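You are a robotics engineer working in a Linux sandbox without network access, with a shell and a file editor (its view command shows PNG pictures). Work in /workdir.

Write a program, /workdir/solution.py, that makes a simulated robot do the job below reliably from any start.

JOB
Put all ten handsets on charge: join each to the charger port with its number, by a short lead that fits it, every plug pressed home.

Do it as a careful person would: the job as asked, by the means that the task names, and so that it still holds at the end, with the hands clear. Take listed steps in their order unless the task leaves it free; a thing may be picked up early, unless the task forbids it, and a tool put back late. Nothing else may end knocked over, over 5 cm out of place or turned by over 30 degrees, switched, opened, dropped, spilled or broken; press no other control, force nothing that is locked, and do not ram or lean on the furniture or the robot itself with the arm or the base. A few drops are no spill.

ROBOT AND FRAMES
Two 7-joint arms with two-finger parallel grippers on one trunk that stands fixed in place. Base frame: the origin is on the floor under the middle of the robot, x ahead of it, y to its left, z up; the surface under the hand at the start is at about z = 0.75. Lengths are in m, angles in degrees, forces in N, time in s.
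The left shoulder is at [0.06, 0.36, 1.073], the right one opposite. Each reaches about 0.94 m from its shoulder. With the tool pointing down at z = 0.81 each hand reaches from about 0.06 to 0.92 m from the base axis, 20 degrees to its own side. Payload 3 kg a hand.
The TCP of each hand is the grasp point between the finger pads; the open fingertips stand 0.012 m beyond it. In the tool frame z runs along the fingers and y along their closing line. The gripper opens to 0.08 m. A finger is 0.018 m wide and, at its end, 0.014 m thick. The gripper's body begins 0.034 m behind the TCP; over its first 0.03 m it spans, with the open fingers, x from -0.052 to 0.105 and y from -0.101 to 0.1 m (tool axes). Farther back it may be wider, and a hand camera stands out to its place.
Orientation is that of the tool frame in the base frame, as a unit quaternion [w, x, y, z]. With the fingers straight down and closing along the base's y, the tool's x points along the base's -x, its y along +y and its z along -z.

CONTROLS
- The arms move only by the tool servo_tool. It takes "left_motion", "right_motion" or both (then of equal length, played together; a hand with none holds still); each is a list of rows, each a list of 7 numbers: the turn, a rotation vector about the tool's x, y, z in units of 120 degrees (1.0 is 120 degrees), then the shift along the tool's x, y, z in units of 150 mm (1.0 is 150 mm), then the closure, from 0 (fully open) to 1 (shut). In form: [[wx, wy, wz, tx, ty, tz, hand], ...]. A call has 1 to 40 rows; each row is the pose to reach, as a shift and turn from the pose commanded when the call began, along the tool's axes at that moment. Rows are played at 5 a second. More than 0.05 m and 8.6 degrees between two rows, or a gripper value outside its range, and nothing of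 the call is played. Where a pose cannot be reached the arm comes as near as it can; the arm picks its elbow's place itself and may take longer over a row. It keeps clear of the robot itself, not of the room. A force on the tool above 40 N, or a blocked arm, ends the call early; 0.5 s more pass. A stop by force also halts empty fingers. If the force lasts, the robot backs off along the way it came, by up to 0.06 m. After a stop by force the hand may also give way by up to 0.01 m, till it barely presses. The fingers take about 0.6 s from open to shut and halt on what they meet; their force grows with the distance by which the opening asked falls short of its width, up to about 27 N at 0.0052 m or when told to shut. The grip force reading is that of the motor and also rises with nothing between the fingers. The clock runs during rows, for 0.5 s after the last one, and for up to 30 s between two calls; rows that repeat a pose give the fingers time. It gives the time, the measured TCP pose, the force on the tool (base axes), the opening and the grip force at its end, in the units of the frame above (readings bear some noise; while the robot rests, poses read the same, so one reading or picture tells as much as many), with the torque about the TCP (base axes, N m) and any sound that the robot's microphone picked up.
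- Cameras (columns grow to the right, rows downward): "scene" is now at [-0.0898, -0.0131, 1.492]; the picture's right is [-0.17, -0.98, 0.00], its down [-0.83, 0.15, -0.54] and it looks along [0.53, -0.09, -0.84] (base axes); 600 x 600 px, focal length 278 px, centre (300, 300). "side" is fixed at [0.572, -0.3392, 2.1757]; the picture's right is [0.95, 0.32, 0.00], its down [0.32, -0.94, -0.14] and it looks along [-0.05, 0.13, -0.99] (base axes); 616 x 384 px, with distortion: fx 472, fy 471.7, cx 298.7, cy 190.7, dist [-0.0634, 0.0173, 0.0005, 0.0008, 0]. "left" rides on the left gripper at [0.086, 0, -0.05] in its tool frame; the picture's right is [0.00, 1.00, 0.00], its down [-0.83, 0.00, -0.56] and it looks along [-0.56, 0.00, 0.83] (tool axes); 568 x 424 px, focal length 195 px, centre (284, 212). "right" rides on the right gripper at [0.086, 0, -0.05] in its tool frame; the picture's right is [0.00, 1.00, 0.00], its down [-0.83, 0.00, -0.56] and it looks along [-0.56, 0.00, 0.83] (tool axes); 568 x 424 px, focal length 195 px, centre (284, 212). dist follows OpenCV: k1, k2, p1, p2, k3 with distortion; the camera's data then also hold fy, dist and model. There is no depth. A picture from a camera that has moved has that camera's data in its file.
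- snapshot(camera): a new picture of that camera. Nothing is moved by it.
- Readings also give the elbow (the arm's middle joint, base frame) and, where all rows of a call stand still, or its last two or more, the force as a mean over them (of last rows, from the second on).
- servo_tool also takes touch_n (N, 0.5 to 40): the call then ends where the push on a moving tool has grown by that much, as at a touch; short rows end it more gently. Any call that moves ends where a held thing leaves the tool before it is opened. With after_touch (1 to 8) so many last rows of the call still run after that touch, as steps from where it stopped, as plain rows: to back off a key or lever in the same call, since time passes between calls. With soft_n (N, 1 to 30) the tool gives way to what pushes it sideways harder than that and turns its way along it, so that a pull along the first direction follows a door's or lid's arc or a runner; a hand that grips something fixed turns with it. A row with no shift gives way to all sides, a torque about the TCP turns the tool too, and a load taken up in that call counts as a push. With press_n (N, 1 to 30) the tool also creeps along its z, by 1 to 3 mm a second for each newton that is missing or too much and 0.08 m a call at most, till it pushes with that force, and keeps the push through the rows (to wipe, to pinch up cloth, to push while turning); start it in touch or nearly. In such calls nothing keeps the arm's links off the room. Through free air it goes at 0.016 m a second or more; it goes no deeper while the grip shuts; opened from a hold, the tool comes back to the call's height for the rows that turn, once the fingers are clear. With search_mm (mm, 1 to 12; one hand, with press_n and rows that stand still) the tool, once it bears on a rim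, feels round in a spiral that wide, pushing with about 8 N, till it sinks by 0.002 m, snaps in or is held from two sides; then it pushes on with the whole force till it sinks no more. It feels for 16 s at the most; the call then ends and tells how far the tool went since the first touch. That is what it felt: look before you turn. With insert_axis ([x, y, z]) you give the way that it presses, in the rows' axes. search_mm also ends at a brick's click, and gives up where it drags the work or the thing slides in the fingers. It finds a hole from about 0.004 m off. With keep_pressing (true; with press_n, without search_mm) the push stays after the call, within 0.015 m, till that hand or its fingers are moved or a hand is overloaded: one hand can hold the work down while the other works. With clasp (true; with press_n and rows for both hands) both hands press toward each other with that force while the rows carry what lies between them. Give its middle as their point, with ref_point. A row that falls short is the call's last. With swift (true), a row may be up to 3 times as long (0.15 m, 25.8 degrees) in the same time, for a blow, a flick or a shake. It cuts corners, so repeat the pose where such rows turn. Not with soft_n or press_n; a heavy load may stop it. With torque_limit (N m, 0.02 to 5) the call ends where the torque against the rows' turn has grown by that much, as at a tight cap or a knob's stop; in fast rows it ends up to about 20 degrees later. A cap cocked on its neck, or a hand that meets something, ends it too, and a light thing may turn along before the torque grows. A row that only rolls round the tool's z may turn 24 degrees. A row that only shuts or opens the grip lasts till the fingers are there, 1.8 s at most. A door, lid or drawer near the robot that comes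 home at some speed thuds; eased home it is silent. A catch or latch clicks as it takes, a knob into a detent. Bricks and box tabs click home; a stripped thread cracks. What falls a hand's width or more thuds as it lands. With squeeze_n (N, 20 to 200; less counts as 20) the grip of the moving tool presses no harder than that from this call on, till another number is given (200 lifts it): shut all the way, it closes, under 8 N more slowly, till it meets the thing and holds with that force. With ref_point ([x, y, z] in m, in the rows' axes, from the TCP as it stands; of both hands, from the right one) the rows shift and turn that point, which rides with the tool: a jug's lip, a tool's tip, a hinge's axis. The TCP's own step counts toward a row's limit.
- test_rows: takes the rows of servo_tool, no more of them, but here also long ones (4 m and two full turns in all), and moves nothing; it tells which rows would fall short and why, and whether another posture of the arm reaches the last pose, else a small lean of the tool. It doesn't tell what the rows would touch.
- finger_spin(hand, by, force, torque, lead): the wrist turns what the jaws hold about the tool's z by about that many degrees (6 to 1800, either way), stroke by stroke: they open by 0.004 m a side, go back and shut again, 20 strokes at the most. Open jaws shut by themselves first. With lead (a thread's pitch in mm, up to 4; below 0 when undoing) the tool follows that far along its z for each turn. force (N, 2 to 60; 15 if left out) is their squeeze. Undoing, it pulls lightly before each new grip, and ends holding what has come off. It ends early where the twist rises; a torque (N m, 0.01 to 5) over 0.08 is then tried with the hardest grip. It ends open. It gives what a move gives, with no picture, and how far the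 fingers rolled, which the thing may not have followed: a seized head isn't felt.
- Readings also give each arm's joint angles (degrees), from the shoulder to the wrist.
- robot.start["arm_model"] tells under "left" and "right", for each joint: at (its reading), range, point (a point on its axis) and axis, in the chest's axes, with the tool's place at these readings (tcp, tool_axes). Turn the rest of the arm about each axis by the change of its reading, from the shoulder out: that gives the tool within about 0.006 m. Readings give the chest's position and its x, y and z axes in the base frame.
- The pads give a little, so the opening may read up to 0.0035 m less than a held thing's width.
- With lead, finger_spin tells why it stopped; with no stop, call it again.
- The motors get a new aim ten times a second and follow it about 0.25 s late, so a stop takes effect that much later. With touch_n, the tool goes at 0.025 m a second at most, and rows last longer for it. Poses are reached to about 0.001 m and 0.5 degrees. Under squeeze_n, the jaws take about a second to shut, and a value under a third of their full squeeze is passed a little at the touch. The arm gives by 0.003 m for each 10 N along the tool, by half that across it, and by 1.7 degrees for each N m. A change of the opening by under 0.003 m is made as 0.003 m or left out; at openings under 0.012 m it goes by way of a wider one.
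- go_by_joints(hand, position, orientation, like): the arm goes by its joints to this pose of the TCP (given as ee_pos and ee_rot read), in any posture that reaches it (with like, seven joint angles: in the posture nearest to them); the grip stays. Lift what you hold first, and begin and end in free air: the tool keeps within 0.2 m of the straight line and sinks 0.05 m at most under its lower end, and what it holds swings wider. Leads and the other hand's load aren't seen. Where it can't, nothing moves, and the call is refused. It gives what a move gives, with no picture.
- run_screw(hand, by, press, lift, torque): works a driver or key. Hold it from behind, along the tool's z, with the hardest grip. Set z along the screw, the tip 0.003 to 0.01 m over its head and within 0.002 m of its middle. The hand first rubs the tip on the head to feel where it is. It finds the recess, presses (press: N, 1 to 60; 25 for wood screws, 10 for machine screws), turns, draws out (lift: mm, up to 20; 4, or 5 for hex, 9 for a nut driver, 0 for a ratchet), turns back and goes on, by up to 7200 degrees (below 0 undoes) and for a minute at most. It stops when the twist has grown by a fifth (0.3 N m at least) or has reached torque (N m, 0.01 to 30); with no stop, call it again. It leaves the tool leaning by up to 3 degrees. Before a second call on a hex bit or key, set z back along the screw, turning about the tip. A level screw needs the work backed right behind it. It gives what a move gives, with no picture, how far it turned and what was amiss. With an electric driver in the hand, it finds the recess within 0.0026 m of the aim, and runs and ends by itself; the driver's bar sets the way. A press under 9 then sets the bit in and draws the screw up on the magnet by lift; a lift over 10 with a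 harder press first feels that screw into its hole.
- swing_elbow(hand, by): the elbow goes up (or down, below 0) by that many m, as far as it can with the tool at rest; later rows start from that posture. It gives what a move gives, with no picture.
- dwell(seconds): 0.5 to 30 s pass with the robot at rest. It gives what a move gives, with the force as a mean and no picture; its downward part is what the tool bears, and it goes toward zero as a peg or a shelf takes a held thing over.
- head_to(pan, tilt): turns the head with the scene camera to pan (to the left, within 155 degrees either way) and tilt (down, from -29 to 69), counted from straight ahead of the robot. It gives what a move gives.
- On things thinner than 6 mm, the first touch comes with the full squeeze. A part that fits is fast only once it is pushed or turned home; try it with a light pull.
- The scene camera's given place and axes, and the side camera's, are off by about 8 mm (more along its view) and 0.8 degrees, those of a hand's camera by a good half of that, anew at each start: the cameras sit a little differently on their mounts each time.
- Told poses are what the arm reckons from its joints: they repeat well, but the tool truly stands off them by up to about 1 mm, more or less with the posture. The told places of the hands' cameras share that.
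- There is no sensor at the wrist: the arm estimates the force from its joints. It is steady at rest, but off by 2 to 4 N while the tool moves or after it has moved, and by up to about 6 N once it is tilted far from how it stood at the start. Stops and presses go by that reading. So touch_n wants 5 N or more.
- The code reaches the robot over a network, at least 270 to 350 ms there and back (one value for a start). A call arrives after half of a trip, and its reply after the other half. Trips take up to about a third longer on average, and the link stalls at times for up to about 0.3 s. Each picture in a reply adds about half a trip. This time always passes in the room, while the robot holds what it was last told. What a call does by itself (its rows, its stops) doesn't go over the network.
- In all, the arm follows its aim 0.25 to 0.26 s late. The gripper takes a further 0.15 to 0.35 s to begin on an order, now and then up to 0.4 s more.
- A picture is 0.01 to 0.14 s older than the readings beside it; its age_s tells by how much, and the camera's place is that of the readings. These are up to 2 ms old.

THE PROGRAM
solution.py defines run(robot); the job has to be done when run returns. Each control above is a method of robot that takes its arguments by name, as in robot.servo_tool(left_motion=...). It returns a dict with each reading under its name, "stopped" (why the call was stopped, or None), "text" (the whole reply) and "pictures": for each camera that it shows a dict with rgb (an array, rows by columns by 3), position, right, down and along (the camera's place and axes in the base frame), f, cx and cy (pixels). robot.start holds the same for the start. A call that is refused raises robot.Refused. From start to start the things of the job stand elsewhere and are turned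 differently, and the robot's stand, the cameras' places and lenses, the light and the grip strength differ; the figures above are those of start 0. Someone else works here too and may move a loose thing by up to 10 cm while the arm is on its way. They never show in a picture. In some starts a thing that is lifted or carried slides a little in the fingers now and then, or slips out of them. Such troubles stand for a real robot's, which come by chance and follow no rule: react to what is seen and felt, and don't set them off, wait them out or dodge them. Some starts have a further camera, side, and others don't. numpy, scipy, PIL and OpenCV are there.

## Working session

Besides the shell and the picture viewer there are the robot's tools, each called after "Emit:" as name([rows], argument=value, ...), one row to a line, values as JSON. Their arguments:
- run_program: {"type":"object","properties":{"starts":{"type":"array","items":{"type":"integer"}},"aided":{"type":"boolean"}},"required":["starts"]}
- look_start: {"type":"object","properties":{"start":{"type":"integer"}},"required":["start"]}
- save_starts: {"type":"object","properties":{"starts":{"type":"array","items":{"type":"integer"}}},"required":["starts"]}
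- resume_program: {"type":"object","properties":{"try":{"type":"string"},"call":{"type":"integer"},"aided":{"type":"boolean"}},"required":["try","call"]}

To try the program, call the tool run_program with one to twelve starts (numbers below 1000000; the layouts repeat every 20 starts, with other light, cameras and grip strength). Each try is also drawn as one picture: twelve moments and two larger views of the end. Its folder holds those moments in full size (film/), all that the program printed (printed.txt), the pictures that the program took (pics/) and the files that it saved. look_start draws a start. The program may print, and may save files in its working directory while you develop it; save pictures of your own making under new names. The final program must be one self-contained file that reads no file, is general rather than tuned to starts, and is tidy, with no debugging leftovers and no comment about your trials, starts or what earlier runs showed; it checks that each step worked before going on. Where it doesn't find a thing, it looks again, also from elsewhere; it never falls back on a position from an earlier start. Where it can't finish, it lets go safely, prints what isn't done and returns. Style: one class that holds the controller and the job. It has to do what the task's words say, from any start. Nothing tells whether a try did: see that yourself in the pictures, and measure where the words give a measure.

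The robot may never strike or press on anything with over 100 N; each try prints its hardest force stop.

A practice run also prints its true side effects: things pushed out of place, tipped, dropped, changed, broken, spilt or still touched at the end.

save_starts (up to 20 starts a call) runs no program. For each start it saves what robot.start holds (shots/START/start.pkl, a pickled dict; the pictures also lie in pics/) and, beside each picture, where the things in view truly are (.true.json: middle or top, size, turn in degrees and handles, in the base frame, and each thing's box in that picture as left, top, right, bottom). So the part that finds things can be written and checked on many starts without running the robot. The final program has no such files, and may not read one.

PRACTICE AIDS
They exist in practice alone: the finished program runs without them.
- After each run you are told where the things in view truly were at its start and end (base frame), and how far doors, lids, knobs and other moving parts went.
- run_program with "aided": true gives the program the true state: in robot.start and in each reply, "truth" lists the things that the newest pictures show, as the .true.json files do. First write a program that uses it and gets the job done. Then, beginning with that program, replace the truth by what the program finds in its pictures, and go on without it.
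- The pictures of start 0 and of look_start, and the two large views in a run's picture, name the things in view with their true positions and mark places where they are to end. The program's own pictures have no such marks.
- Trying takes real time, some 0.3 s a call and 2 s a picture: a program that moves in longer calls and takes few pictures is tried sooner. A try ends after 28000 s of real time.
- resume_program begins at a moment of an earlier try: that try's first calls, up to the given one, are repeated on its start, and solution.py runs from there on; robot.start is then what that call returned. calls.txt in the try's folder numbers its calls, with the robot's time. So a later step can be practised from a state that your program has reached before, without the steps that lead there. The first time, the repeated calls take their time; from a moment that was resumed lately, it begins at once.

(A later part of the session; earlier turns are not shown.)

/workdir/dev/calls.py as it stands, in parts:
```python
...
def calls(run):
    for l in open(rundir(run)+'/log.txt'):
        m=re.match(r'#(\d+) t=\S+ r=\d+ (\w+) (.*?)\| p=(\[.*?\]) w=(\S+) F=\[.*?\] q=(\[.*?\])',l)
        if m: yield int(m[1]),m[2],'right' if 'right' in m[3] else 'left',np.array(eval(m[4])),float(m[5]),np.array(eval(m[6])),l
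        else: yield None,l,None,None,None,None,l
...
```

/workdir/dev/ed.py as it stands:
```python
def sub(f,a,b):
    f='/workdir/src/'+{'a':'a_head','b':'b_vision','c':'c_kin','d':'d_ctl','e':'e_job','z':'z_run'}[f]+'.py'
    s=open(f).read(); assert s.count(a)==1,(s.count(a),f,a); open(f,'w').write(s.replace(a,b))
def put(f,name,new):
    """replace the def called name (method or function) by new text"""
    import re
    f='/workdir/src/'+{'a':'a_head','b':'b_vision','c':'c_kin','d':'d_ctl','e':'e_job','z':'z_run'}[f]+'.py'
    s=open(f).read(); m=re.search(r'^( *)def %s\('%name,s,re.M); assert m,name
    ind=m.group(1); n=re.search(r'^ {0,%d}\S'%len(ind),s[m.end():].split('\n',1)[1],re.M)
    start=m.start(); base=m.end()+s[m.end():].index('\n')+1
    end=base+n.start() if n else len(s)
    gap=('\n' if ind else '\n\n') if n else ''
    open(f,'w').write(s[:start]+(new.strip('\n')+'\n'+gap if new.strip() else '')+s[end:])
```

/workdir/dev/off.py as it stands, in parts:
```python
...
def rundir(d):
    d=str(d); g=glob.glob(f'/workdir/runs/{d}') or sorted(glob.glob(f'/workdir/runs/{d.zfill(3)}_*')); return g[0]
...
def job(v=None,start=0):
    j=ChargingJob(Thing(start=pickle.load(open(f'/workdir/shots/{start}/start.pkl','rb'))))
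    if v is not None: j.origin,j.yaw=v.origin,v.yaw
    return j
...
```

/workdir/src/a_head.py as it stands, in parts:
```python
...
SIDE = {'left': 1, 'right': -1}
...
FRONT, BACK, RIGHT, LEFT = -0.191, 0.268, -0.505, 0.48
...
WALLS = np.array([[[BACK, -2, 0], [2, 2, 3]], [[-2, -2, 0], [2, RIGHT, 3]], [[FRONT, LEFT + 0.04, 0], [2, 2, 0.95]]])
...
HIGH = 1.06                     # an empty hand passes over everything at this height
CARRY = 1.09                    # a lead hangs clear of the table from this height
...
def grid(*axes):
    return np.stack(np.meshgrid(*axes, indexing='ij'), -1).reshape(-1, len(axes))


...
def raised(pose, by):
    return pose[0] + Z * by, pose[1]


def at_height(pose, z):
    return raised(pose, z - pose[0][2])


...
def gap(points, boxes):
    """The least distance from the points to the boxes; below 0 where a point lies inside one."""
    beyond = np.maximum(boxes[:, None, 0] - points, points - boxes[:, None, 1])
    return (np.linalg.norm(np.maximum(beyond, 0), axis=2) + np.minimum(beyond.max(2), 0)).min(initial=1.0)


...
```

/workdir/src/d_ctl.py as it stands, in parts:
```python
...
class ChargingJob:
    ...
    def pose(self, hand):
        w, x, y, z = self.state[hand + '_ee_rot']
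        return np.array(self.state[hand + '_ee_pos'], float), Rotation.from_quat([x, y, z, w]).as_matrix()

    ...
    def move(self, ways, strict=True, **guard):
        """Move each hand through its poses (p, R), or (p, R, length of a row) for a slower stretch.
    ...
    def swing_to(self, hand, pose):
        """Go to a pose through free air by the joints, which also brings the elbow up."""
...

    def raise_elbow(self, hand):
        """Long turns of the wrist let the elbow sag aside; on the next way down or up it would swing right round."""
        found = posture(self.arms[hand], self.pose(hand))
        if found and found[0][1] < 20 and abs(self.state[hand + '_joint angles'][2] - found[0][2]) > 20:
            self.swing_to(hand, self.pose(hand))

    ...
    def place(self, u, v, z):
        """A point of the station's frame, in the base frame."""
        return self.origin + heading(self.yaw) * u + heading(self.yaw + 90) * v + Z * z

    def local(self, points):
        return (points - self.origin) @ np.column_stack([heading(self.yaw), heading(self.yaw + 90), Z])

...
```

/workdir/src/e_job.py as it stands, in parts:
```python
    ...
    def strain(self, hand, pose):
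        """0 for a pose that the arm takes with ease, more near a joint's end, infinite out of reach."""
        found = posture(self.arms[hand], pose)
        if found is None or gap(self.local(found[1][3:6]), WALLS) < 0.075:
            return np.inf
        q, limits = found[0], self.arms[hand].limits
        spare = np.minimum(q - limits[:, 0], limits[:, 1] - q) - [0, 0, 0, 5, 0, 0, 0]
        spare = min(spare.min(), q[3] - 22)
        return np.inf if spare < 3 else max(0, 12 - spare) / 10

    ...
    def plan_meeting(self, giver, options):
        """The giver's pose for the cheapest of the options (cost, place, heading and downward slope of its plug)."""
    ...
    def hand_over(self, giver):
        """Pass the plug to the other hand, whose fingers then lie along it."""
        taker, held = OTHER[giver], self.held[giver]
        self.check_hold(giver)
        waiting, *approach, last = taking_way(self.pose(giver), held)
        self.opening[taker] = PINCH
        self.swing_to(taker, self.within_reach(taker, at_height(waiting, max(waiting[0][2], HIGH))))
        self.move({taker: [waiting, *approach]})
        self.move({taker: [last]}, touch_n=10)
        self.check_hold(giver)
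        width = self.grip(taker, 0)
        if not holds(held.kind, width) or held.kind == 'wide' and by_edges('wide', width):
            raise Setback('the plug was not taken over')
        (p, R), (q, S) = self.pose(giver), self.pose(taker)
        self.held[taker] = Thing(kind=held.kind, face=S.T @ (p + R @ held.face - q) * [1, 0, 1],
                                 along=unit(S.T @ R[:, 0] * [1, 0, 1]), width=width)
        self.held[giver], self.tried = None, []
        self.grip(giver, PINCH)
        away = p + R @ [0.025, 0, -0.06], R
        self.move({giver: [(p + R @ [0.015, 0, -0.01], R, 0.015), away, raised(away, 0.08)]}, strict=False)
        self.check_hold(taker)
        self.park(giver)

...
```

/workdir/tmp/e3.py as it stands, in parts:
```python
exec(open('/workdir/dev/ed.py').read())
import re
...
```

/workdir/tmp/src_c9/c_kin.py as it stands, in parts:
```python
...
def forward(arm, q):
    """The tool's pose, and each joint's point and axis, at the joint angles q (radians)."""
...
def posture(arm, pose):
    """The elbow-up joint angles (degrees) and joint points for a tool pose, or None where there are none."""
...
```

```bash
cd /workdir && cat > tmp/e4.py <<'E'
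exec(open('/workdir/dev/ed.py').read())
sub('e','''        spare = min(spare.min(), q[3] - 22)
''','''        elbow_room = gap(self.local(found[1][3:4]), WALLS) - 0.11
        spare = min(spare.min(), q[3] - 22, 300 * elbow_room)
''')
sub('e','''        """0 for a pose that the arm takes with ease, more near a joint's end, infinite out of reach."""''','''        """0 for a pose that the arm takes with ease, more near a joint's end or a wall, infinite out of reach."""''')
sub('e','found[1][3:6]), WALLS) < 0.075','found[1][4:6]), WALLS) < 0.075')
sub('e','''        self.move({giver: [(p + R @ [0.015, 0, -0.01], R, 0.015), away, raised(away, 0.08)]}, strict=False)
''','''        clear = raised(away, np.clip(HIGH + 0.06 - away[0][2], 0.01, 0.08))
        self.move({giver: [(p + R @ [0.015, 0, -0.01], R, 0.015), away, clear]}, strict=False)
''')
E
python3 tmp/e4.py; cat > tmp/q.py <<'E'
exec(open('/workdir/dev/calls.py').read().split("if __name__")[0])
for run in ('022_start2','018_start0','027_start6','027_start17'):
    v=Thing(**pickle.load(open(sorted(glob.glob(rundir(run)+'/v0*.pkl'))[-1],'rb')))
    j=job(v,int(run.split('start')[1])); st=[]; el=[]
    for n,c,h,p,w,q,l in calls(run):
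        if n is None:
            if c.startswith('>'): k=len(c.split()[0]); st=st[:k-1]+[c.split()[1]]
            elif c.startswith('<') and 'VERD' not in c: st=st[:len(c.split()[0])-1]
        elif h=='right':
            P,R,pts,ax=forward(j.arms['right'],np.radians(q)); f=posture(j.arms['right'],(P,R))
            if f is None: continue
            d=j.local(pts[3])[1]-RIGHT; dn=j.local(f[1][3])[1]-RIGHT
            if min(d,dn)<0.175: el.append((dn,'#%d %s %.3f/%.3f p%s'%(n,st[-1] if st else '',d,dn,np.round(P,2))))
    print(run,np.round(j.origin[:2],2),len(el),*[e[1] for e in sorted(el)[:12]],sep=' | ')
    for giver in ('right',):
        j.held[giver]=Thing(kind='wide',face=np.array([-0.002,0,0.009]),along=X,width=0.0152); side=SIDE[giver]
        options = [(abs(u + 0.1) / 0.03 + abs(y) / 0.05, j.place(u, 0, CARRY - 0.03) * [1, 0, 1] + Y * side * y,side * 90, 45) for u, y in grid([-0.125, -0.1, -0.075], [0.06, 0.03, 0, -0.03])]
        m=j.plan_meeting(giver,options); a=m[0]+m[1]@[0.025,0,-0.06]
        print(m[0],[round(j.local(posture(j.arms['right'],p)[1][3])[1]-RIGHT,3) for p in (m,(a,m[1]),at_height((a,m[1]),1.12),at_height((a,m[1]),1.17))])
E
python3 tmp/q.py
```

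```text
022_start2 | [ 0.48 -0.1 ] | 10 | #118 hand_over 0.192/0.166 p[ 0.38 -0.1   1.17] | #199 hand_over 0.137/0.166 p[ 0.38 -0.1   1.17] | #976 hand_over 0.195/0.166 p[ 0.38 -0.1   1.17] | #68 hand_over 0.116/0.167 p[ 0.38 -0.1   1.16] | #495 hand_over 0.163/0.168 p[ 0.38 -0.1   1.17] | #377 hand_over 0.150/0.171 p[ 0.38 -0.06  1.17] | #567 hand_over 0.154/0.172 p[ 0.38 -0.07  1.17] | #795 hand_over 0.145/0.173 p[ 0.38 -0.07  1.17] | #62 take_lead 0.164/0.198 p[ 0.38 -0.03  1.07] | #67 hand_over 0.164/0.198 p[ 0.38 -0.03  1.07]
[ 0.3812 -0.0378  1.0649] [np.float64(0.198), np.float64(0.172), np.float64(0.168), np.float64(0.166)]
018_start0 | [ 0.48 -0.1 ] | 5 | #105 hand_over 0.195/0.165 p[ 0.38 -0.1   1.17] | #256 hand_over 0.262/0.165 p[ 0.38 -0.1   1.17] | #188 hand_over 0.196/0.166 p[ 0.38 -0.07  1.18] | #316 hand_over 0.220/0.167 p[ 0.38 -0.1   1.17] | #59 hand_over 0.223/0.169 p[ 0.38 -0.07  1.18]
[ 0.3819 -0.0378  1.0649] [np.float64(0.198), np.float64(0.172), np.float64(0.169), np.float64(0.166)]
027_start6 | [ 0.43 -0.15] | 8 | #201 hand_over 0.148/0.195 p[ 0.35 -0.09  1.17] | #599 hand_over 0.139/0.196 p[ 0.36 -0.1   1.18] | #414 hand_over 0.149/0.197 p[ 0.35 -0.1   1.17] | #495 hand_over 0.158/0.198 p[ 0.36 -0.1   1.17] | #327 hand_over 0.171/0.198 p[ 0.36 -0.09  1.17] | #671 hand_over 0.163/0.198 p[ 0.36 -0.1   1.17] | #845 hand_over 0.163/0.198 p[ 0.36 -0.1   1.18] | #76 hand_over 0.155/0.201 p[ 0.36 -0.1   1.17]
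[ 0.3566 -0.0378  1.0649] [np.float64(0.227), np.float64(0.201), np.float64(0.198), np.float64(0.198)]
027_start17 | [ 0.43 -0.15] | 9 | #112 hand_over 0.164/0.195 p[ 0.35 -0.1   1.17] | #211 hand_over 0.159/0.198 p[ 0.36 -0.1   1.17] | #409 hand_over 0.163/0.198 p[ 0.36 -0.1   1.17] | #570 hand_over 0.173/0.199 p[ 0.35 -0.1   1.16] | #700 hand_over 0.173/0.200 p[ 0.36 -0.1   1.17] | #381 plug_in_wide 0.105/0.214 p[ 0.34 -0.19  1.15] | #52 plug_in_wide 0.151/0.216 p[ 0.35 -0.06  1.06] | #53 plug_in_wide 0.158/0.229 p[ 0.36 -0.04  1.06] | #830 plug_in_wide 0.108/0.236 p[ 0.33 -0.25  1.15]
[ 0.357  -0.0378  1.0649] [np.float64(0.228), np.float64(0.201), np.float64(0.199), np.float64(0.198)]
```

```bash
cd /workdir && cat > tmp/e5.py <<'E'
exec(open('/workdir/dev/ed.py').read())
sub('e','''        clear = raised(away, np.clip(HIGH + 0.06 - away[0][2], 0.01, 0.08))
        self.move({giver: [(p + R @ [0.015, 0, -0.01], R, 0.015), away, clear]}, strict=False)
''','''        self.move({giver: [(p + R @ [0.015, 0, -0.01], R, 0.015), away, raised(away, 0.08)]}, strict=False)
''')
sub('e','''        elbow_room = gap(self.local(found[1][3:4]), WALLS) - 0.11
        spare = min(spare.min(), q[3] - 22, 300 * elbow_room)
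''','''        spare = min(spare.min(), q[3] - 22, 300 * self.elbow_room(found[1][3]))
''')
put('d','raise_elbow','''    def elbow_room(self, elbow):
        return gap(self.local(np.array([elbow])), WALLS) - 0.11

    def raise_elbow(self, hand):
        """Long turns of the wrist let the elbow sag aside: toward the wall, or to where it would swing right round
        on the next way down or up."""
        found = posture(self.arms[hand], self.pose(hand))
        if found and found[0][1] < 20:
            cramped = self.elbow_room(self.state[hand + '_elbow']) < min(0.09, self.elbow_room(found[1][3]) - 0.015)
            if cramped or abs(self.state[hand + '_joint angles'][2] - found[0][2]) > 20:
                self.swing_to(hand, self.pose(hand))
''')
E
python3 tmp/e5.py && dev/mk.sh dev/j5.py && grep -n -A14 "def elbow_room" src/d_ctl.py && rm -rf tmp/src_c10 && cp -r src tmp/src_c10
```

```text
131:    def elbow_room(self, elbow):
132-        return gap(self.local(np.array([elbow])), WALLS) - 0.11
133-
134-    def raise_elbow(self, hand):
135-        """Long turns of the wrist let the elbow sag aside: toward the wall, or to where it would swing right round
136-        on the next way down or up."""
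137-        found = posture(self.arms[hand], self.pose(hand))
138-        if found and found[0][1] < 20:
139-            cramped = self.elbow_room(self.state[hand + '_elbow']) < min(0.09, self.elbow_room(found[1][3]) - 0.015)
140-            if cramped or abs(self.state[hand + '_joint angles'][2] - found[0][2]) > 20:
141-                self.swing_to(hand, self.pose(hand))
142-
143-    def travel(self, hand, pose):
144-        """Bring an empty hand to a pose: up, over everything, and down. A long way goes by the joints, unless
145-        their arc would meet the back wall."""
```

Emit:
run_program(starts=[1,4,3,9,19,12], aided=true)

```text
start 1: the program ran to its end; ended at 3347 s after 1427 calls; force stops 1, the hardest at 126 N; side effects: none; picture: runs/029_start1/film.png
truly, at the start (base frame, m): short white lead middle [0.577, 0.189, 0.753]; wide white plug middle [0.587, 0.1, 0.754], turned -139.0 degrees; narrow white plug middle [0.626, 0.114, 0.753], turned -115.0 degrees; short black lead middle [0.304, -0.416, 0.755]; wide black plug middle [0.291, -0.324, 0.754], turned 75.0 degrees; round-pin black plug middle [0.332, -0.335, 0.754], turned -113.0 degrees; short white lead middle [0.553, 0.194, 0.754]; wide white plug middle [0.492, 0.127, 0.754], turned -133.0 degrees; narrow white plug middle [0.527, 0.111, 0.754], turned -121.0 degrees; short white lead middle [0.256, 0.25, 0.752]; wide white plug middle [0.276, 0.163, 0.754], turned -64.0 degrees; narrow white plug middle [0.314, 0.182, 0.753], turned 148.0 degrees; short black lead middle [0.65, -0.512, 0.752]; wide black plug middle [0.629, -0.424, 0.754], turned 90.0 degrees; round-pin black plug middle [0.671, -0.424, 0.754], turned -105.0 degrees; short white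 lead middle [0.506, -0.582, 0.752]
truly, at the end (base frame, m): short white lead middle [0.439, -0.066, 0.908]; wide white plug middle [0.432, -0.058, 0.79], turned -89.0 degrees; narrow white plug middle [0.508, -0.057, 0.914], turned 89.0 degrees; short black lead middle [0.447, -0.295, 0.885]; wide black plug middle [0.432, -0.286, 0.79], turned -90.0 degrees; short white lead middle [0.439, -0.088, 0.903]; wide white plug middle [0.432, -0.096, 0.79], turned -89.0 degrees; narrow white plug middle [0.508, -0.098, 0.915], turned 87.0 degrees; short white lead middle [0.459, -0.342, 0.896]; wide white plug middle [0.432, -0.324, 0.79], turned -89.0 degrees; narrow white plug middle [0.508, -0.324, 0.914], turned -90.0 degrees; short black lead middle [0.48, -0.048, 0.89]; wide black plug middle [0.432, -0.02, 0.79], turned -90.0 degrees; round-pin black plug middle [0.508, -0.019, 0.884], turned -180.0 degrees; short white lead middle [0.485, -0.171, 0.899]; wide white plug middle [0.432, -0.172, 0.79], turned -89.0 degrees
[2, 2, 2, 2, 2, 2, 2, 2, 2, 2] 3346

start 4: the program ran to its end; ended at 2228 s after 955 calls; force stops 0; side effects: none; picture: runs/029_start4/film.png
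truly, at the start (base frame, m): short white lead middle [0.648, 0.159, 0.752]; wide white plug middle [0.627, 0.072, 0.754], turned -90.0 degrees; narrow white plug middle [0.669, 0.072, 0.753], turned 93.0 degrees; short black lead middle [0.333, -0.407, 0.752]; wide black plug middle [0.287, -0.329, 0.754], turned 107.0 degrees; round-pin black plug middle [0.327, -0.317, 0.754], turned -75.0 degrees; short white lead middle [0.469, 0.213, 0.752]; wide white plug middle [0.458, 0.124, 0.754], turned -84.0 degrees; narrow white plug middle [0.5, 0.129, 0.753], turned 99.0 degrees; short white lead middle [0.27, 0.164, 0.752]; wide white plug middle [0.289, 0.077, 0.754], turned -64.0 degrees; narrow white plug middle [0.327, 0.095, 0.753], turned 119.0 degrees; short black lead middle [0.626, -0.52, 0.753]; wide black plug middle [0.615, -0.429, 0.754], turned 84.0 degrees; round-pin black plug middle [0.657, -0.436, 0.754], turned -16.0 degrees; short white lead middle [0.59, -0.52, 0.753]
truly, at the end (base frame, m): short white lead middle [0.439, -0.042, 0.901]; wide white plug middle [0.432, -0.058, 0.79], turned -90.0 degrees; narrow white plug middle [0.508, -0.058, 0.914], turned 90.0 degrees; short black lead middle [0.476, -0.318, 0.873]; wide black plug middle [0.432, -0.286, 0.789], turned -91.0 degrees; round-pin black plug middle [0.508, -0.287, 0.884], turned -179.0 degrees; short white lead middle [0.423, -0.111, 0.876]; wide white plug middle [0.39, -0.088, 0.762], turned -124.0 degrees; narrow white plug middle [0.503, -0.096, 0.915], turned 87.0 degrees; short white lead middle [0.469, -0.291, 0.875]; wide white plug middle [0.432, -0.324, 0.79], turned -90.0 degrees; narrow white plug middle [0.508, -0.324, 0.914], turned -90.0 degrees; short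 black lead middle [0.446, -0.03, 0.883]; wide black plug middle [0.432, -0.02, 0.79], turned -90.0 degrees; round-pin black plug middle [0.508, -0.02, 0.884], turned -90.0 degrees; short white lead middle [0.479, 0.063, 0.89]
[2, 2, 2, 2, 2, 2, 2, 2, 2, 2] 2227

start 3: the program ran to its end; ended at 2404 s after 1024 calls; force stops 1, the hardest at 91 N; side effects: none; picture: runs/029_start3/film.png
truly, at the start (base frame, m): short white lead middle [0.542, 0.193, 0.753]; wide white plug middle [0.548, 0.101, 0.754], turned -37.0 degrees; narrow white plug middle [0.586, 0.119, 0.753], turned -50.0 degrees; short black lead middle [0.346, -0.429, 0.752]; wide black plug middle [0.317, -0.358, 0.754], turned 101.0 degrees; round-pin black plug middle [0.354, -0.337, 0.754], turned -108.0 degrees; short white lead middle [0.478, 0.259, 0.752]; wide white plug middle [0.475, 0.169, 0.754], turned -78.0 degrees; narrow white plug middle [0.516, 0.178, 0.753], turned 107.0 degrees; short white lead middle [0.386, 0.065, 0.752]; wide white plug middle [0.323, 0.002, 0.754], turned -122.0 degrees; narrow white plug middle [0.358, -0.02, 0.753], turned 62.0 degrees; short black lead middle [0.594, -0.455, 0.753]; wide black plug middle [0.608, -0.365, 0.754], turned 60.0 degrees; round-pin black plug middle [0.644, -0.386, 0.754], turned -174.0 degrees; short white lead middle [0.6, -0.557, 0.752]
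truly, at the end (base frame, m): short white lead middle [0.455, -0.137, 0.891]; wide white plug middle [0.432, -0.172, 0.79], turned -91.0 degrees; narrow white plug middle [0.508, -0.172, 0.914], turned 88.0 degrees; short black lead middle [0.476, -0.289, 0.855]; wide black plug middle [0.433, -0.286, 0.79], turned -90.0 degrees; short white lead middle [0.454, -0.041, 0.89]; wide white plug middle [0.432, -0.059, 0.79], turned 90.0 degrees; narrow white plug middle [0.508, -0.058, 0.914], turned -90.0 degrees; short white lead middle [0.447, -0.269, 0.861]; wide white plug middle [0.432, -0.324, 0.79], turned -90.0 degrees; narrow white plug middle [0.498, -0.307, 0.904], turned 1.0 degrees; short black lead middle [0.455, -0.134, 0.883]; wide black plug middle [0.432, -0.134, 0.79], turned -90.0 degrees; round-pin black plug middle [0.508, -0.134, 0.884], turned -91.0 degrees; short white lead middle [0.462, 0.027, 0.865]; wide white plug middle [0.432, 0.018, 0.79], turned -90.0 degrees
[2, 2, 2, 2, 2, 2, 2, 2, 2, 2] 2403

start 9: the program ran to its end; ended at 1832 s after 819 calls; force stops 0; side effects: none; picture: runs/029_start9/film.png
truly, at the start (base frame, m): short white lead middle [0.592, 0.106, 0.753]; wide white plug middle [0.607, 0.018, 0.754], turned -63.0 degrees; narrow white plug middle [0.644, 0.037, 0.753], turned 145.0 degrees; short black lead middle [0.287, -0.533, 0.752]; wide black plug middle [0.295, -0.443, 0.754], turned 71.0 degrees; round-pin black plug middle [0.335, -0.456, 0.754], turned -123.0 degrees; short white lead middle [0.463, 0.231, 0.752]; wide white plug middle [0.447, 0.143, 0.754], turned -86.0 degrees; narrow white plug middle [0.489, 0.146, 0.753], turned 96.0 degrees; short white lead middle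 [0.339, 0.093, 0.752]; wide white plug middle [0.281, 0.024, 0.754], turned -119.0 degrees; narrow white plug middle [0.319, 0.006, 0.753], turned 66.0 degrees; short black lead middle [0.599, -0.455, 0.752]; wide black plug middle [0.603, -0.365, 0.754], turned 70.0 degrees; round-pin black plug middle [0.644, -0.377, 0.754], turned -115.0 degrees; short white lead middle [0.603, -0.541, 0.753]
truly, at the end (base frame, m): short white lead middle [0.443, -0.034, 0.898]; wide white plug middle [0.432, -0.058, 0.79], turned -89.0 degrees; narrow white plug middle [0.508, -0.058, 0.914], turned 90.0 degrees; short black lead middle [0.481, -0.305, 0.891]; wide black plug middle [0.432, -0.286, 0.79], turned -90.0 degrees; round-pin black plug middle [0.508, -0.285, 0.884], turned 179.0 degrees; short white lead middle [0.455, -0.075, 0.876]; wide white plug middle [0.432, -0.096, 0.79], turned -89.0 degrees; short white lead middle [0.445, -0.29, 0.89]; wide white plug middle [0.432, -0.324, 0.79], turned -90.0 degrees; narrow white plug middle [0.51, -0.321, 0.915], turned 91.0 degrees; short black lead middle [0.466, 0.015, 0.878]; wide black plug middle [0.433, -0.02, 0.79], turned -90.0 degrees; round-pin black plug middle [0.508, -0.02, 0.883], turned -21.0 degrees; short white lead middle [0.491, -0.17, 0.9]; wide white plug middle [0.432, -0.173, 0.79], turned -90.0 degrees
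[2, 2, 2, 2, 2, 2, 2, 2, 2, 2] 1831

start 19: the program ran to its end; ended at 2135 s after 943 calls; force stops 0; side effects: none; picture: runs/029_start19/film.png
truly, at the start (base frame, m): short white lead middle [0.657, 0.186, 0.752]; wide white plug middle [0.617, 0.106, 0.754], turned -103.0 degrees; narrow white plug middle [0.658, 0.096, 0.753], turned 80.0 degrees; short black lead middle [0.249, -0.35, 0.752]; wide black plug middle [0.279, -0.264, 0.754], turned 58.0 degrees; round-pin black plug middle [0.314, -0.287, 0.754], turned 157.0 degrees; short white lead middle [0.582, 0.241, 0.752]; wide white plug middle [0.531, 0.168, 0.754], turned -112.0 degrees; narrow white plug middle [0.57, 0.153, 0.753], turned 71.0 degrees; short white lead middle [0.332, 0.264, 0.752]; wide white plug middle [0.285, 0.188, 0.754], turned -108.0 degrees; narrow white plug middle [0.325, 0.175, 0.753], turned 86.0 degrees; short black lead middle [0.611, -0.491, 0.752]; wide black plug middle [0.625, -0.403, 0.754], turned 71.0 degrees; round-pin black plug middle [0.663, -0.416, 0.754], turned -128.0 degrees; short white lead middle [0.559, -0.492, 0.753]
truly, at the end (base frame, m): short white lead middle [0.433, 0.065, 0.904]; wide white plug middle [0.432, 0.068, 0.79], turned -90.0 degrees; narrow white plug middle [0.508, 0.069, 0.914], turned 90.0 degrees; short black lead middle [0.465, -0.268, 0.883]; wide black plug middle [0.432, -0.236, 0.79], turned -90.0 degrees; round-pin black plug middle [0.508, -0.236, 0.883], turned 179.0 degrees; short white lead middle [0.443, 0.016, 0.899]; wide white plug middle [0.432, -0.008, 0.79], turned -89.0 degrees; narrow white plug middle [0.508, -0.008, 0.914], turned 90.0 degrees; short white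 lead middle [0.451, -0.166, 0.891]; wide white plug middle [0.432, -0.198, 0.79], turned -90.0 degrees; narrow white plug middle [0.508, -0.198, 0.914], turned 89.0 degrees; short black lead middle [0.473, 0.051, 0.873]; wide black plug middle [0.432, 0.03, 0.79], turned -90.0 degrees; round-pin black plug middle [0.508, 0.03, 0.884], turned 89.0 degrees; short white lead middle [0.49, -0.12, 0.9]
[2, 2, 2, 2, 2, 2, 2, 2, 2, 2] 2134

start 12: the program ran to its end; ended at 1933 s after 899 calls; force stops 0; side effects: cs lead4 a on the floor; cs lead4 b on the floor; picture: runs/029_start12/film.png
truly, at the start (base frame, m): short white lead middle [0.77, 0.212, 0.752]; wide white plug middle [0.72, 0.143, 0.754], turned -118.0 degrees; narrow white plug middle [0.755, 0.121, 0.753], turned 57.0 degrees; short black lead middle [0.4, -0.438, 0.752]; wide black plug middle [0.367, -0.354, 0.754], turned 98.0 degrees; round-pin black plug middle [0.409, -0.348, 0.754], turned -97.0 degrees; short white lead middle [0.623, 0.212, 0.753]; wide white plug middle [0.615, 0.122, 0.754], turned -140.0 degrees; narrow white plug middle [0.657, 0.13, 0.753], turned 140.0 degrees; short white lead middle [0.413, 0.122, 0.752]; wide white plug middle [0.389, 0.035, 0.754], turned -92.0 degrees; narrow white plug middle [0.431, 0.035, 0.753], turned 91.0 degrees; short black lead middle [0.759, -0.523, 0.752]; wide black plug middle [0.72, -0.442, 0.754], turned 102.0 degrees; round-pin black plug middle [0.761, -0.433, 0.754], turned -92.0 degrees; short white lead middle [0.61, -0.549, 0.754]
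truly, at the end (base frame, m): short white lead middle [0.77, 0.212, 0.752]; wide white plug middle [0.72, 0.143, 0.754], turned -118.0 degrees; narrow white plug middle [0.755, 0.121, 0.753], turned 57.0 degrees; short black lead middle [0.567, -0.315, 0.855]; wide black plug middle [0.532, -0.286, 0.79], turned -90.0 degrees; round-pin black plug middle [0.608, -0.286, 0.884], turned 180.0 degrees; short white lead middle [0.548, -0.217, 0.892]; wide white plug middle [0.532, -0.248, 0.79], turned -90.0 degrees; narrow white plug middle [0.608, -0.248, 0.914], turned 89.0 degrees; short white lead middle [0.547, -0.271, 0.848]; wide white plug middle [0.532, -0.324, 0.79], turned -89.0 degrees; narrow white plug middle [0.574, -0.312, 0.853], turned 39.0 degrees; short black lead middle [0.337, 0.051, 0.003]; wide black plug middle [0.248, 0.13, 0.006], turned 112.0 degrees; round-pin black plug middle [0.444, 0.116, 0.004], turned -155.0 degrees; short white lead middle [0.629, -0.565, 0.752]
Traceback (most recent call last):
  File "solution.py", line 647, in play
    reply = self.call('servo_tool', **guard, **{hand + '_motion': [self.row(hand, *pose) for pose in poses]
  File "solution.py", line 1496, in call
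    if s.state['t'] > s.limit: raise RuntimeError('too long')
                               ^^^^^^^^^^^^^^^^^^^^^^^^^^^^^^
RuntimeError: too long
```

```bash
cd /workdir; for s in 1 4; do echo == $s; dev/lg.sh 029_start$s 120; grep -n "pop" runs/029_start$s/log.txt | cut -c1-200; done
```

```text
== 1
26 wide [<slot 9>]
44 fetch [<b wide 0.78 (0.293,-0.315) 76 c56> right]
62 pick [right <b wide 0.74 (0.304,-0.037) 250 c54> w154 w074 [800.0+]
89 pick [left <b black 0.89 (0.315,-0.147) 102 c26> w070 w070 [900.7+]
112 wide [<slot 10>]
121 pick [right <w wide 0.81 (0.280,0.152) 296 c12> w154 w074 [799.5+]
148 pick [left <w white 0.85 (0.339,-0.168) 89 c44> w109 w112 [930.5 -4,-4,-5] [926.3 -1,4,-6] [R922.7] [916.1 3,9,0]
179 !!! press_home the plug did not go home
180 set_down [right <slot 10>]
198 lay_anew [<slot 10> -0.090]
   #203  p=[0.3362, -0.166, 1.1081] w=0.0074 F=[-0.2, 1.4, 0.1]  heard: pop [797.5+]
213 pick [left <w white 0.83 (0.347,-0.227) 310 c4> w112 w112 [925.3+]
237 wide [<slot 7>]
245 fetch [<b wide 0.84 (0.606,0.028) 246 c32> right]
260 fetch [<b wide 0.81 (0.525,0.149) 236 c56> right]
276 pick [right <b wide 0.76 (0.310,-0.036) 287 c18> w154 w074 [799.5+]
302 pick [left <b black 0.91 (0.339,-0.048) 80 c42> w102 w102 [899.3+]
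325 wide [<slot 8>]
333 pick [right <w wide 0.84 (0.329,0.104) 275 c56> w154 w074 [801.6+]
360 pick [left <w white 0.88 (0.334,-0.102) 93 c43> w122 w122 [926.0+]
382 wide [<slot 5>]
401 fetch [<b black 0.66 (0.462,-0.388) 62 c56> right]
417 fetch [<b wide edge 0.80 (0.350,-0.104) 323 c21> right]
439 pick [right <b wide edge 0.73 (0.310,-0.033) 291 c20>
447 !!! pick the plug does not lie squarely in the fingers
452 wide [<slot 5>]
460 pick [right <b wide 0.86 (0.323,0.236) 50 c20> w154 w074 [801.3+]
487 pick [left <b black 0.93 (0.314,0.001) 90 c21> w102 w102 [898.2+]
510 wide [<slot 6>]
517 fetch [<w wide 0.76 (0.284,-0.391) 57 c10> right]
534 pick [right <w wide 0.82 (0.305,-0.063) 252 c56> w154 w074 [802.9+]
561 pick [left <w white 0.87 (0.313,-0.032) 90 c44> w109 w112 [929.0 -6,-3,-4] [925.2 -2,4,-6] [R924.0] [919.4 -3,3,-5] [R918.6]
594 !!! press_home the plug did not go home
595 set_down [right <slot 6>]
613 lay_anew [<slot 6> -0.090]
   #618  p=[0.4176, -0.1493, 0.8438] w=0.0070 F=[-1.2, 0.6, 1.2] STOP  10 (left hand): the force on the tool passed its limit at
618 !!! lay_anew stopped in row 10 (left hand): the force on the tool passed its limit at 126 N (the readings are from after
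619 set_down [left <slot 6>]
628 wide [<slot 6>]
631 fetch [<w white edge 0.76 (0.245,-0.075) 264 c3> right]
648 fetch [<w wide edge 0.80 (0.371,-0.195) 347 c32> right]
670 pick [right <w wide 0.90 (0.479,-0.484) 93 c56> w154 w074 [799.9+]
699 lay_out [<slot 6> <w white 0.87 (0.297,-0.021) 95 c45>]
714 pick [left <w white 0.89 (0.269,-0.047) 107 c45> w109 w112 [925.9+]
737 wide [<slot 2>]
752 fetch [<b wide edge 0.73 (0.627,-0.414) 89 c56> right]
763 fetch [<b wide 0.84 (0.488,-0.441) 114 c56> right]
779 pick [right <b wide 0.78 (0.301,0.013) 244 c39> w154 w074 [804.2+]
805 pick [left <b black 0.67 (0.319,0.064) 68 c45> w118 w122 [898.9+]
828 wide [<slot 4>]
832 fetch [<w white edge 0.72 (0.283,0.088) 112 c37> right]
837 !!! look_closely the plug is not where it was seen
842 wide [<slot 4>]
850 fetch [<w wide 0.64 (0.486,0.116) 239 c56> right]
863 fetch [<w wide 0.80 (0.476,0.104) 265 c28> right]
876 pick [right <w wide 0.81 (0.470,0.148) 252 c19> w154 w074 [798.9+]
903 pick [left <w white 0.87 (0.339,0.059) 85 c45> w112 w112 [929.9 -3,-5,-4] [925.0 -3,5,-7] [R916.4] [916.3 -0,4,-8]
932 !!! press_home the plug did not go home
933 set_down [right <slot 4>]
945 lay_out [<slot 4> <w white 0.68 (0.322,0.046) 13 c43>]
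952 !!! lay_out the fingers shut on nothing
960 lay_out [<slot 4> <w white 0.68 (0.324,0.046) 12 c44>]
967 !!! lay_out the fingers shut on nothing
975 pick [left <w white 0.78 (0.342,0.044) 8 c44> w061 w061 [925.2 -2,-3,-3] [R921.8+]
1001 wide [<slot 3>]
1004 fetch [<w white edge 0.71 (0.286,0.082) 114 c36> right]
1009 !!! look_closely the plug is not where it was seen
1014 wide [<slot 3>]
1033 fetch [<w white edge 0.70 (0.286,0.083) 114 c38> right]
1053 fetch [<w wide edge 0.73 (0.322,0.082) 148 c3> right]
1074 pick [right <w wide edge 0.84 (0.368,0.255) 213 c16> w154 w074 [799.8+]
1101 pick [left <w white 0.79 (0.329,0.102) 78 c47> w112 w112 [931.8 -3,-4,-4] [R929.1] [929.1 -1,-6,-3] [R923.8+]
1133 wide [<slot 1>]
1137 fetch [<w white edge 0.75 (0.363,0.076) 346 c52> right]
1165 fetch [<w white edge 0.73 (0.303,-0.303) 224 c8> right]
1192 fetch [<w white 0.89 (0.308,0.065) 60 c20> right]
1213 fetch [<w wide 0.69 (0.289,0.226) 156 c3> right]
1227 fetch [<w wide edge 0.72 (0.302,-0.037) 231 c3> right]
1244 pick [right <w wide edge 0.77 (0.341,0.045) 140 c51>
1250 !!! pick the plug does not lie squarely in the fingers
1255 wide [<slot 1>]
1258 fetch [<w wide edge 0.77 (0.342,0.046) 138 c51> right]
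1280 fetch [<w wide 0.65 (0.322,0.129) 185 c3> right]
1309 pick [right <w wide edge 0.73 (0.303,0.018) 259 c3> w--
1313 fetch [<w wide edge 0.73 (0.303,0.018) 259 c3> right]
1335 fetch [<w white 0.90 (0.351,0.120) 127 c32> right]
1357 pick [right <w wide 0.69 (0.307,0.191) 262 c3> w166 w077 [808.5 -3,2,-2] [R802.8+]
1385 lay_out [<slot 1> <w white edge 0.90 (0.332,0.169) 87 c32>]
1402 pick [left <w white edge 0.73 (0.319,0.070) 90 c27> w061 w061 [922.7+]
279:#203 t=473.1 r=523 servo left_=23 | p=[0.3362, -0.166, 1.1081] w=0.0074 F=[-0.2, 1.4, 0.1] q=[62, 3, 5, 113, -22, 59, 78]  heard: pop
879:#618 t=1469.2 r=1638 servo left_=22 | p=[0.4176, -0.1493, 0.8438] w=0.0070 F=[-1.2, 0.6, 1.2] q=[45, 30, 11, 116, -45, 32, 94] STOP  10 (left hand): the force on the tool passed its limit at 126 N
== 4
26 wide [<slot 9>]
44 fetch [<b wide 0.88 (0.285,-0.321) 107 c56> right]
61 pick [right <b wide 0.90 (0.302,-0.040) 246 c22> w151 w073 [800.6+]
88 pick [left <b black 0.78 (0.309,-0.163) 92 c22> w100 w102 [896.6+]
111 wide [<slot 10>]
120 pick [right <w wide 0.79 (0.293,0.066) 295 c17> w151 w073 [799.6+]
147 pick [left <w white 0.76 (0.340,-0.174) 86 c43> w122 w126 [929.8 -2,-7,-6] [R931.8] [925.7 -2,4,-6] [R925.2] [914.0 0,5,-11]
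179 !!! press_home the plug did not go home
180 set_down [right <slot 10>]
192 pick [left <w white edge 0.72 (0.319,-0.182) 208 c44> w061 w058 [930.0+]
214 wide [<slot 7>]
218 fetch [<b wide 0.82 (0.370,-0.215) 35 c24> right]
235 pick [right <b wide 0.91 (0.303,-0.037) 240 c25> w151 w073 [803.2+]
262 pick [left <b black 0.81 (0.317,-0.074) 90 c43> w100 w104 [895.8+]
285 wide [<slot 8>]
293 pick [right <w wide 0.84 (0.380,0.097) 276 c56> w151 w073 [800.0+]
320 pick [left <w white 0.78 (0.333,-0.098) 91 c44> w117 w112 [926.2+]
343 wide [<slot 5>]
355 fetch [<b wide 0.84 (0.547,0.112) 280 c56> right]
371 pick [right <b wide 0.91 (0.309,-0.037) 280 c22> w151 w073 [801.1+]
397 pick [left <b black 0.78 (0.330,0.026) 93 c42> w102 w100 [898.0+]
420 wide [<slot 6>]
423 fetch [<w wide 0.86 (0.430,-0.395) 98 c56> right]
438 pick [right <w wide 0.90 (0.302,-0.033) 241 c23> w151 w075 [802.8+]
465 pick [left <w white 0.78 (0.314,-0.034) 90 c43> w109 w111 [927.7+]
488 wide [<slot 2>]
507 fetch [<b wide 0.86 (0.616,-0.418) 84 c56> right]
518 pick [right <b wide 0.67 (0.512,-0.489) 39 c31> w--
522 fetch [<b wide 0.67 (0.512,-0.489) 39 c31> right]
539 pick [right <b wide 0.90 (0.302,-0.038) 236 c56> w151 w073 [801.0+]
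564 pick [left <b black edge 0.80 (0.323,0.093) 114 c27> w071 w071 [896.2+]
587 wide [<slot 4>]
591 fetch [<w wide 0.71 (0.458,0.112) 276 c9> right]
608 pick [right <w wide 0.91 (0.308,-0.062) 278 c23> w151 w073 [802.6+]
634 pick [left <w white 0.79 (0.346,0.066) 87 c44> w121 w111 [913.8 1,-13,-20] [914.5 -1,-4,-0] [915.0 -5,0,0]
662 !!! press_home the plug did not go home
663 set_down [right <slot 4>]
675 pick [left <w white edge 0.83 (0.316,0.071) 67 c41> w061 w060 [930.9 -0,-3,-2] [R928.8] [928.3 0,-3,-3] [R925.6+]
707 wide [<slot 3>]
715 fetch [<w wide 0.79 (0.628,0.059) 271 c56> right]
726 fetch [<w wide 0.85 (0.596,0.111) 311 c56> right]
737 fetch [<w wide 0.81 (0.568,0.155) 304 c56> right]
752 pick [right <w wide 0.93 (0.308,-0.032) 270 c54> w151 w073 [801.8+]
   #774  p=[0.3775, -0.0584, 0.9326] w=0.0264 F=[1.7, 1.4, -0.2]  heard: pop
778 pick [left <w white 0.83 (0.325,0.111) 96 c44> w109 w112 [929.2 -3,-2,-4] [R924.1+]
804 wide [<slot 1>]
820 fetch [<w wide 0.90 (0.530,-0.444) 76 c56> right]
833 fetch [<w wide 0.83 (0.487,-0.446) 72 c44> right]
850 pick [right <w wide 0.91 (0.306,0.012) 258 c49> w151 w073 [802.8+]
875 lay_out [<slot 1> <w white 0.79 (0.318,0.142) 86 c23>]
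892 pick [left <w white 0.80 (0.326,0.111) 98 c25> w122 w126 [932.1 -2,-1,-5] [R930.9]
916 !!! press_home the plug has slipped
917 set_down [right <slot 1>]
929 pick [left <w white edge 0.79 (0.335,0.115) 274 c48> w060 w058 [931.3+]
1125:#774 t=1811.4 r=2153 servo left_=9 | p=[0.3775, -0.0584, 0.9326] w=0.0264 F=[1.7, 1.4, -0.2] q=[-8, 12, 63, 136, -50, 36, 94]  heard: pop
```

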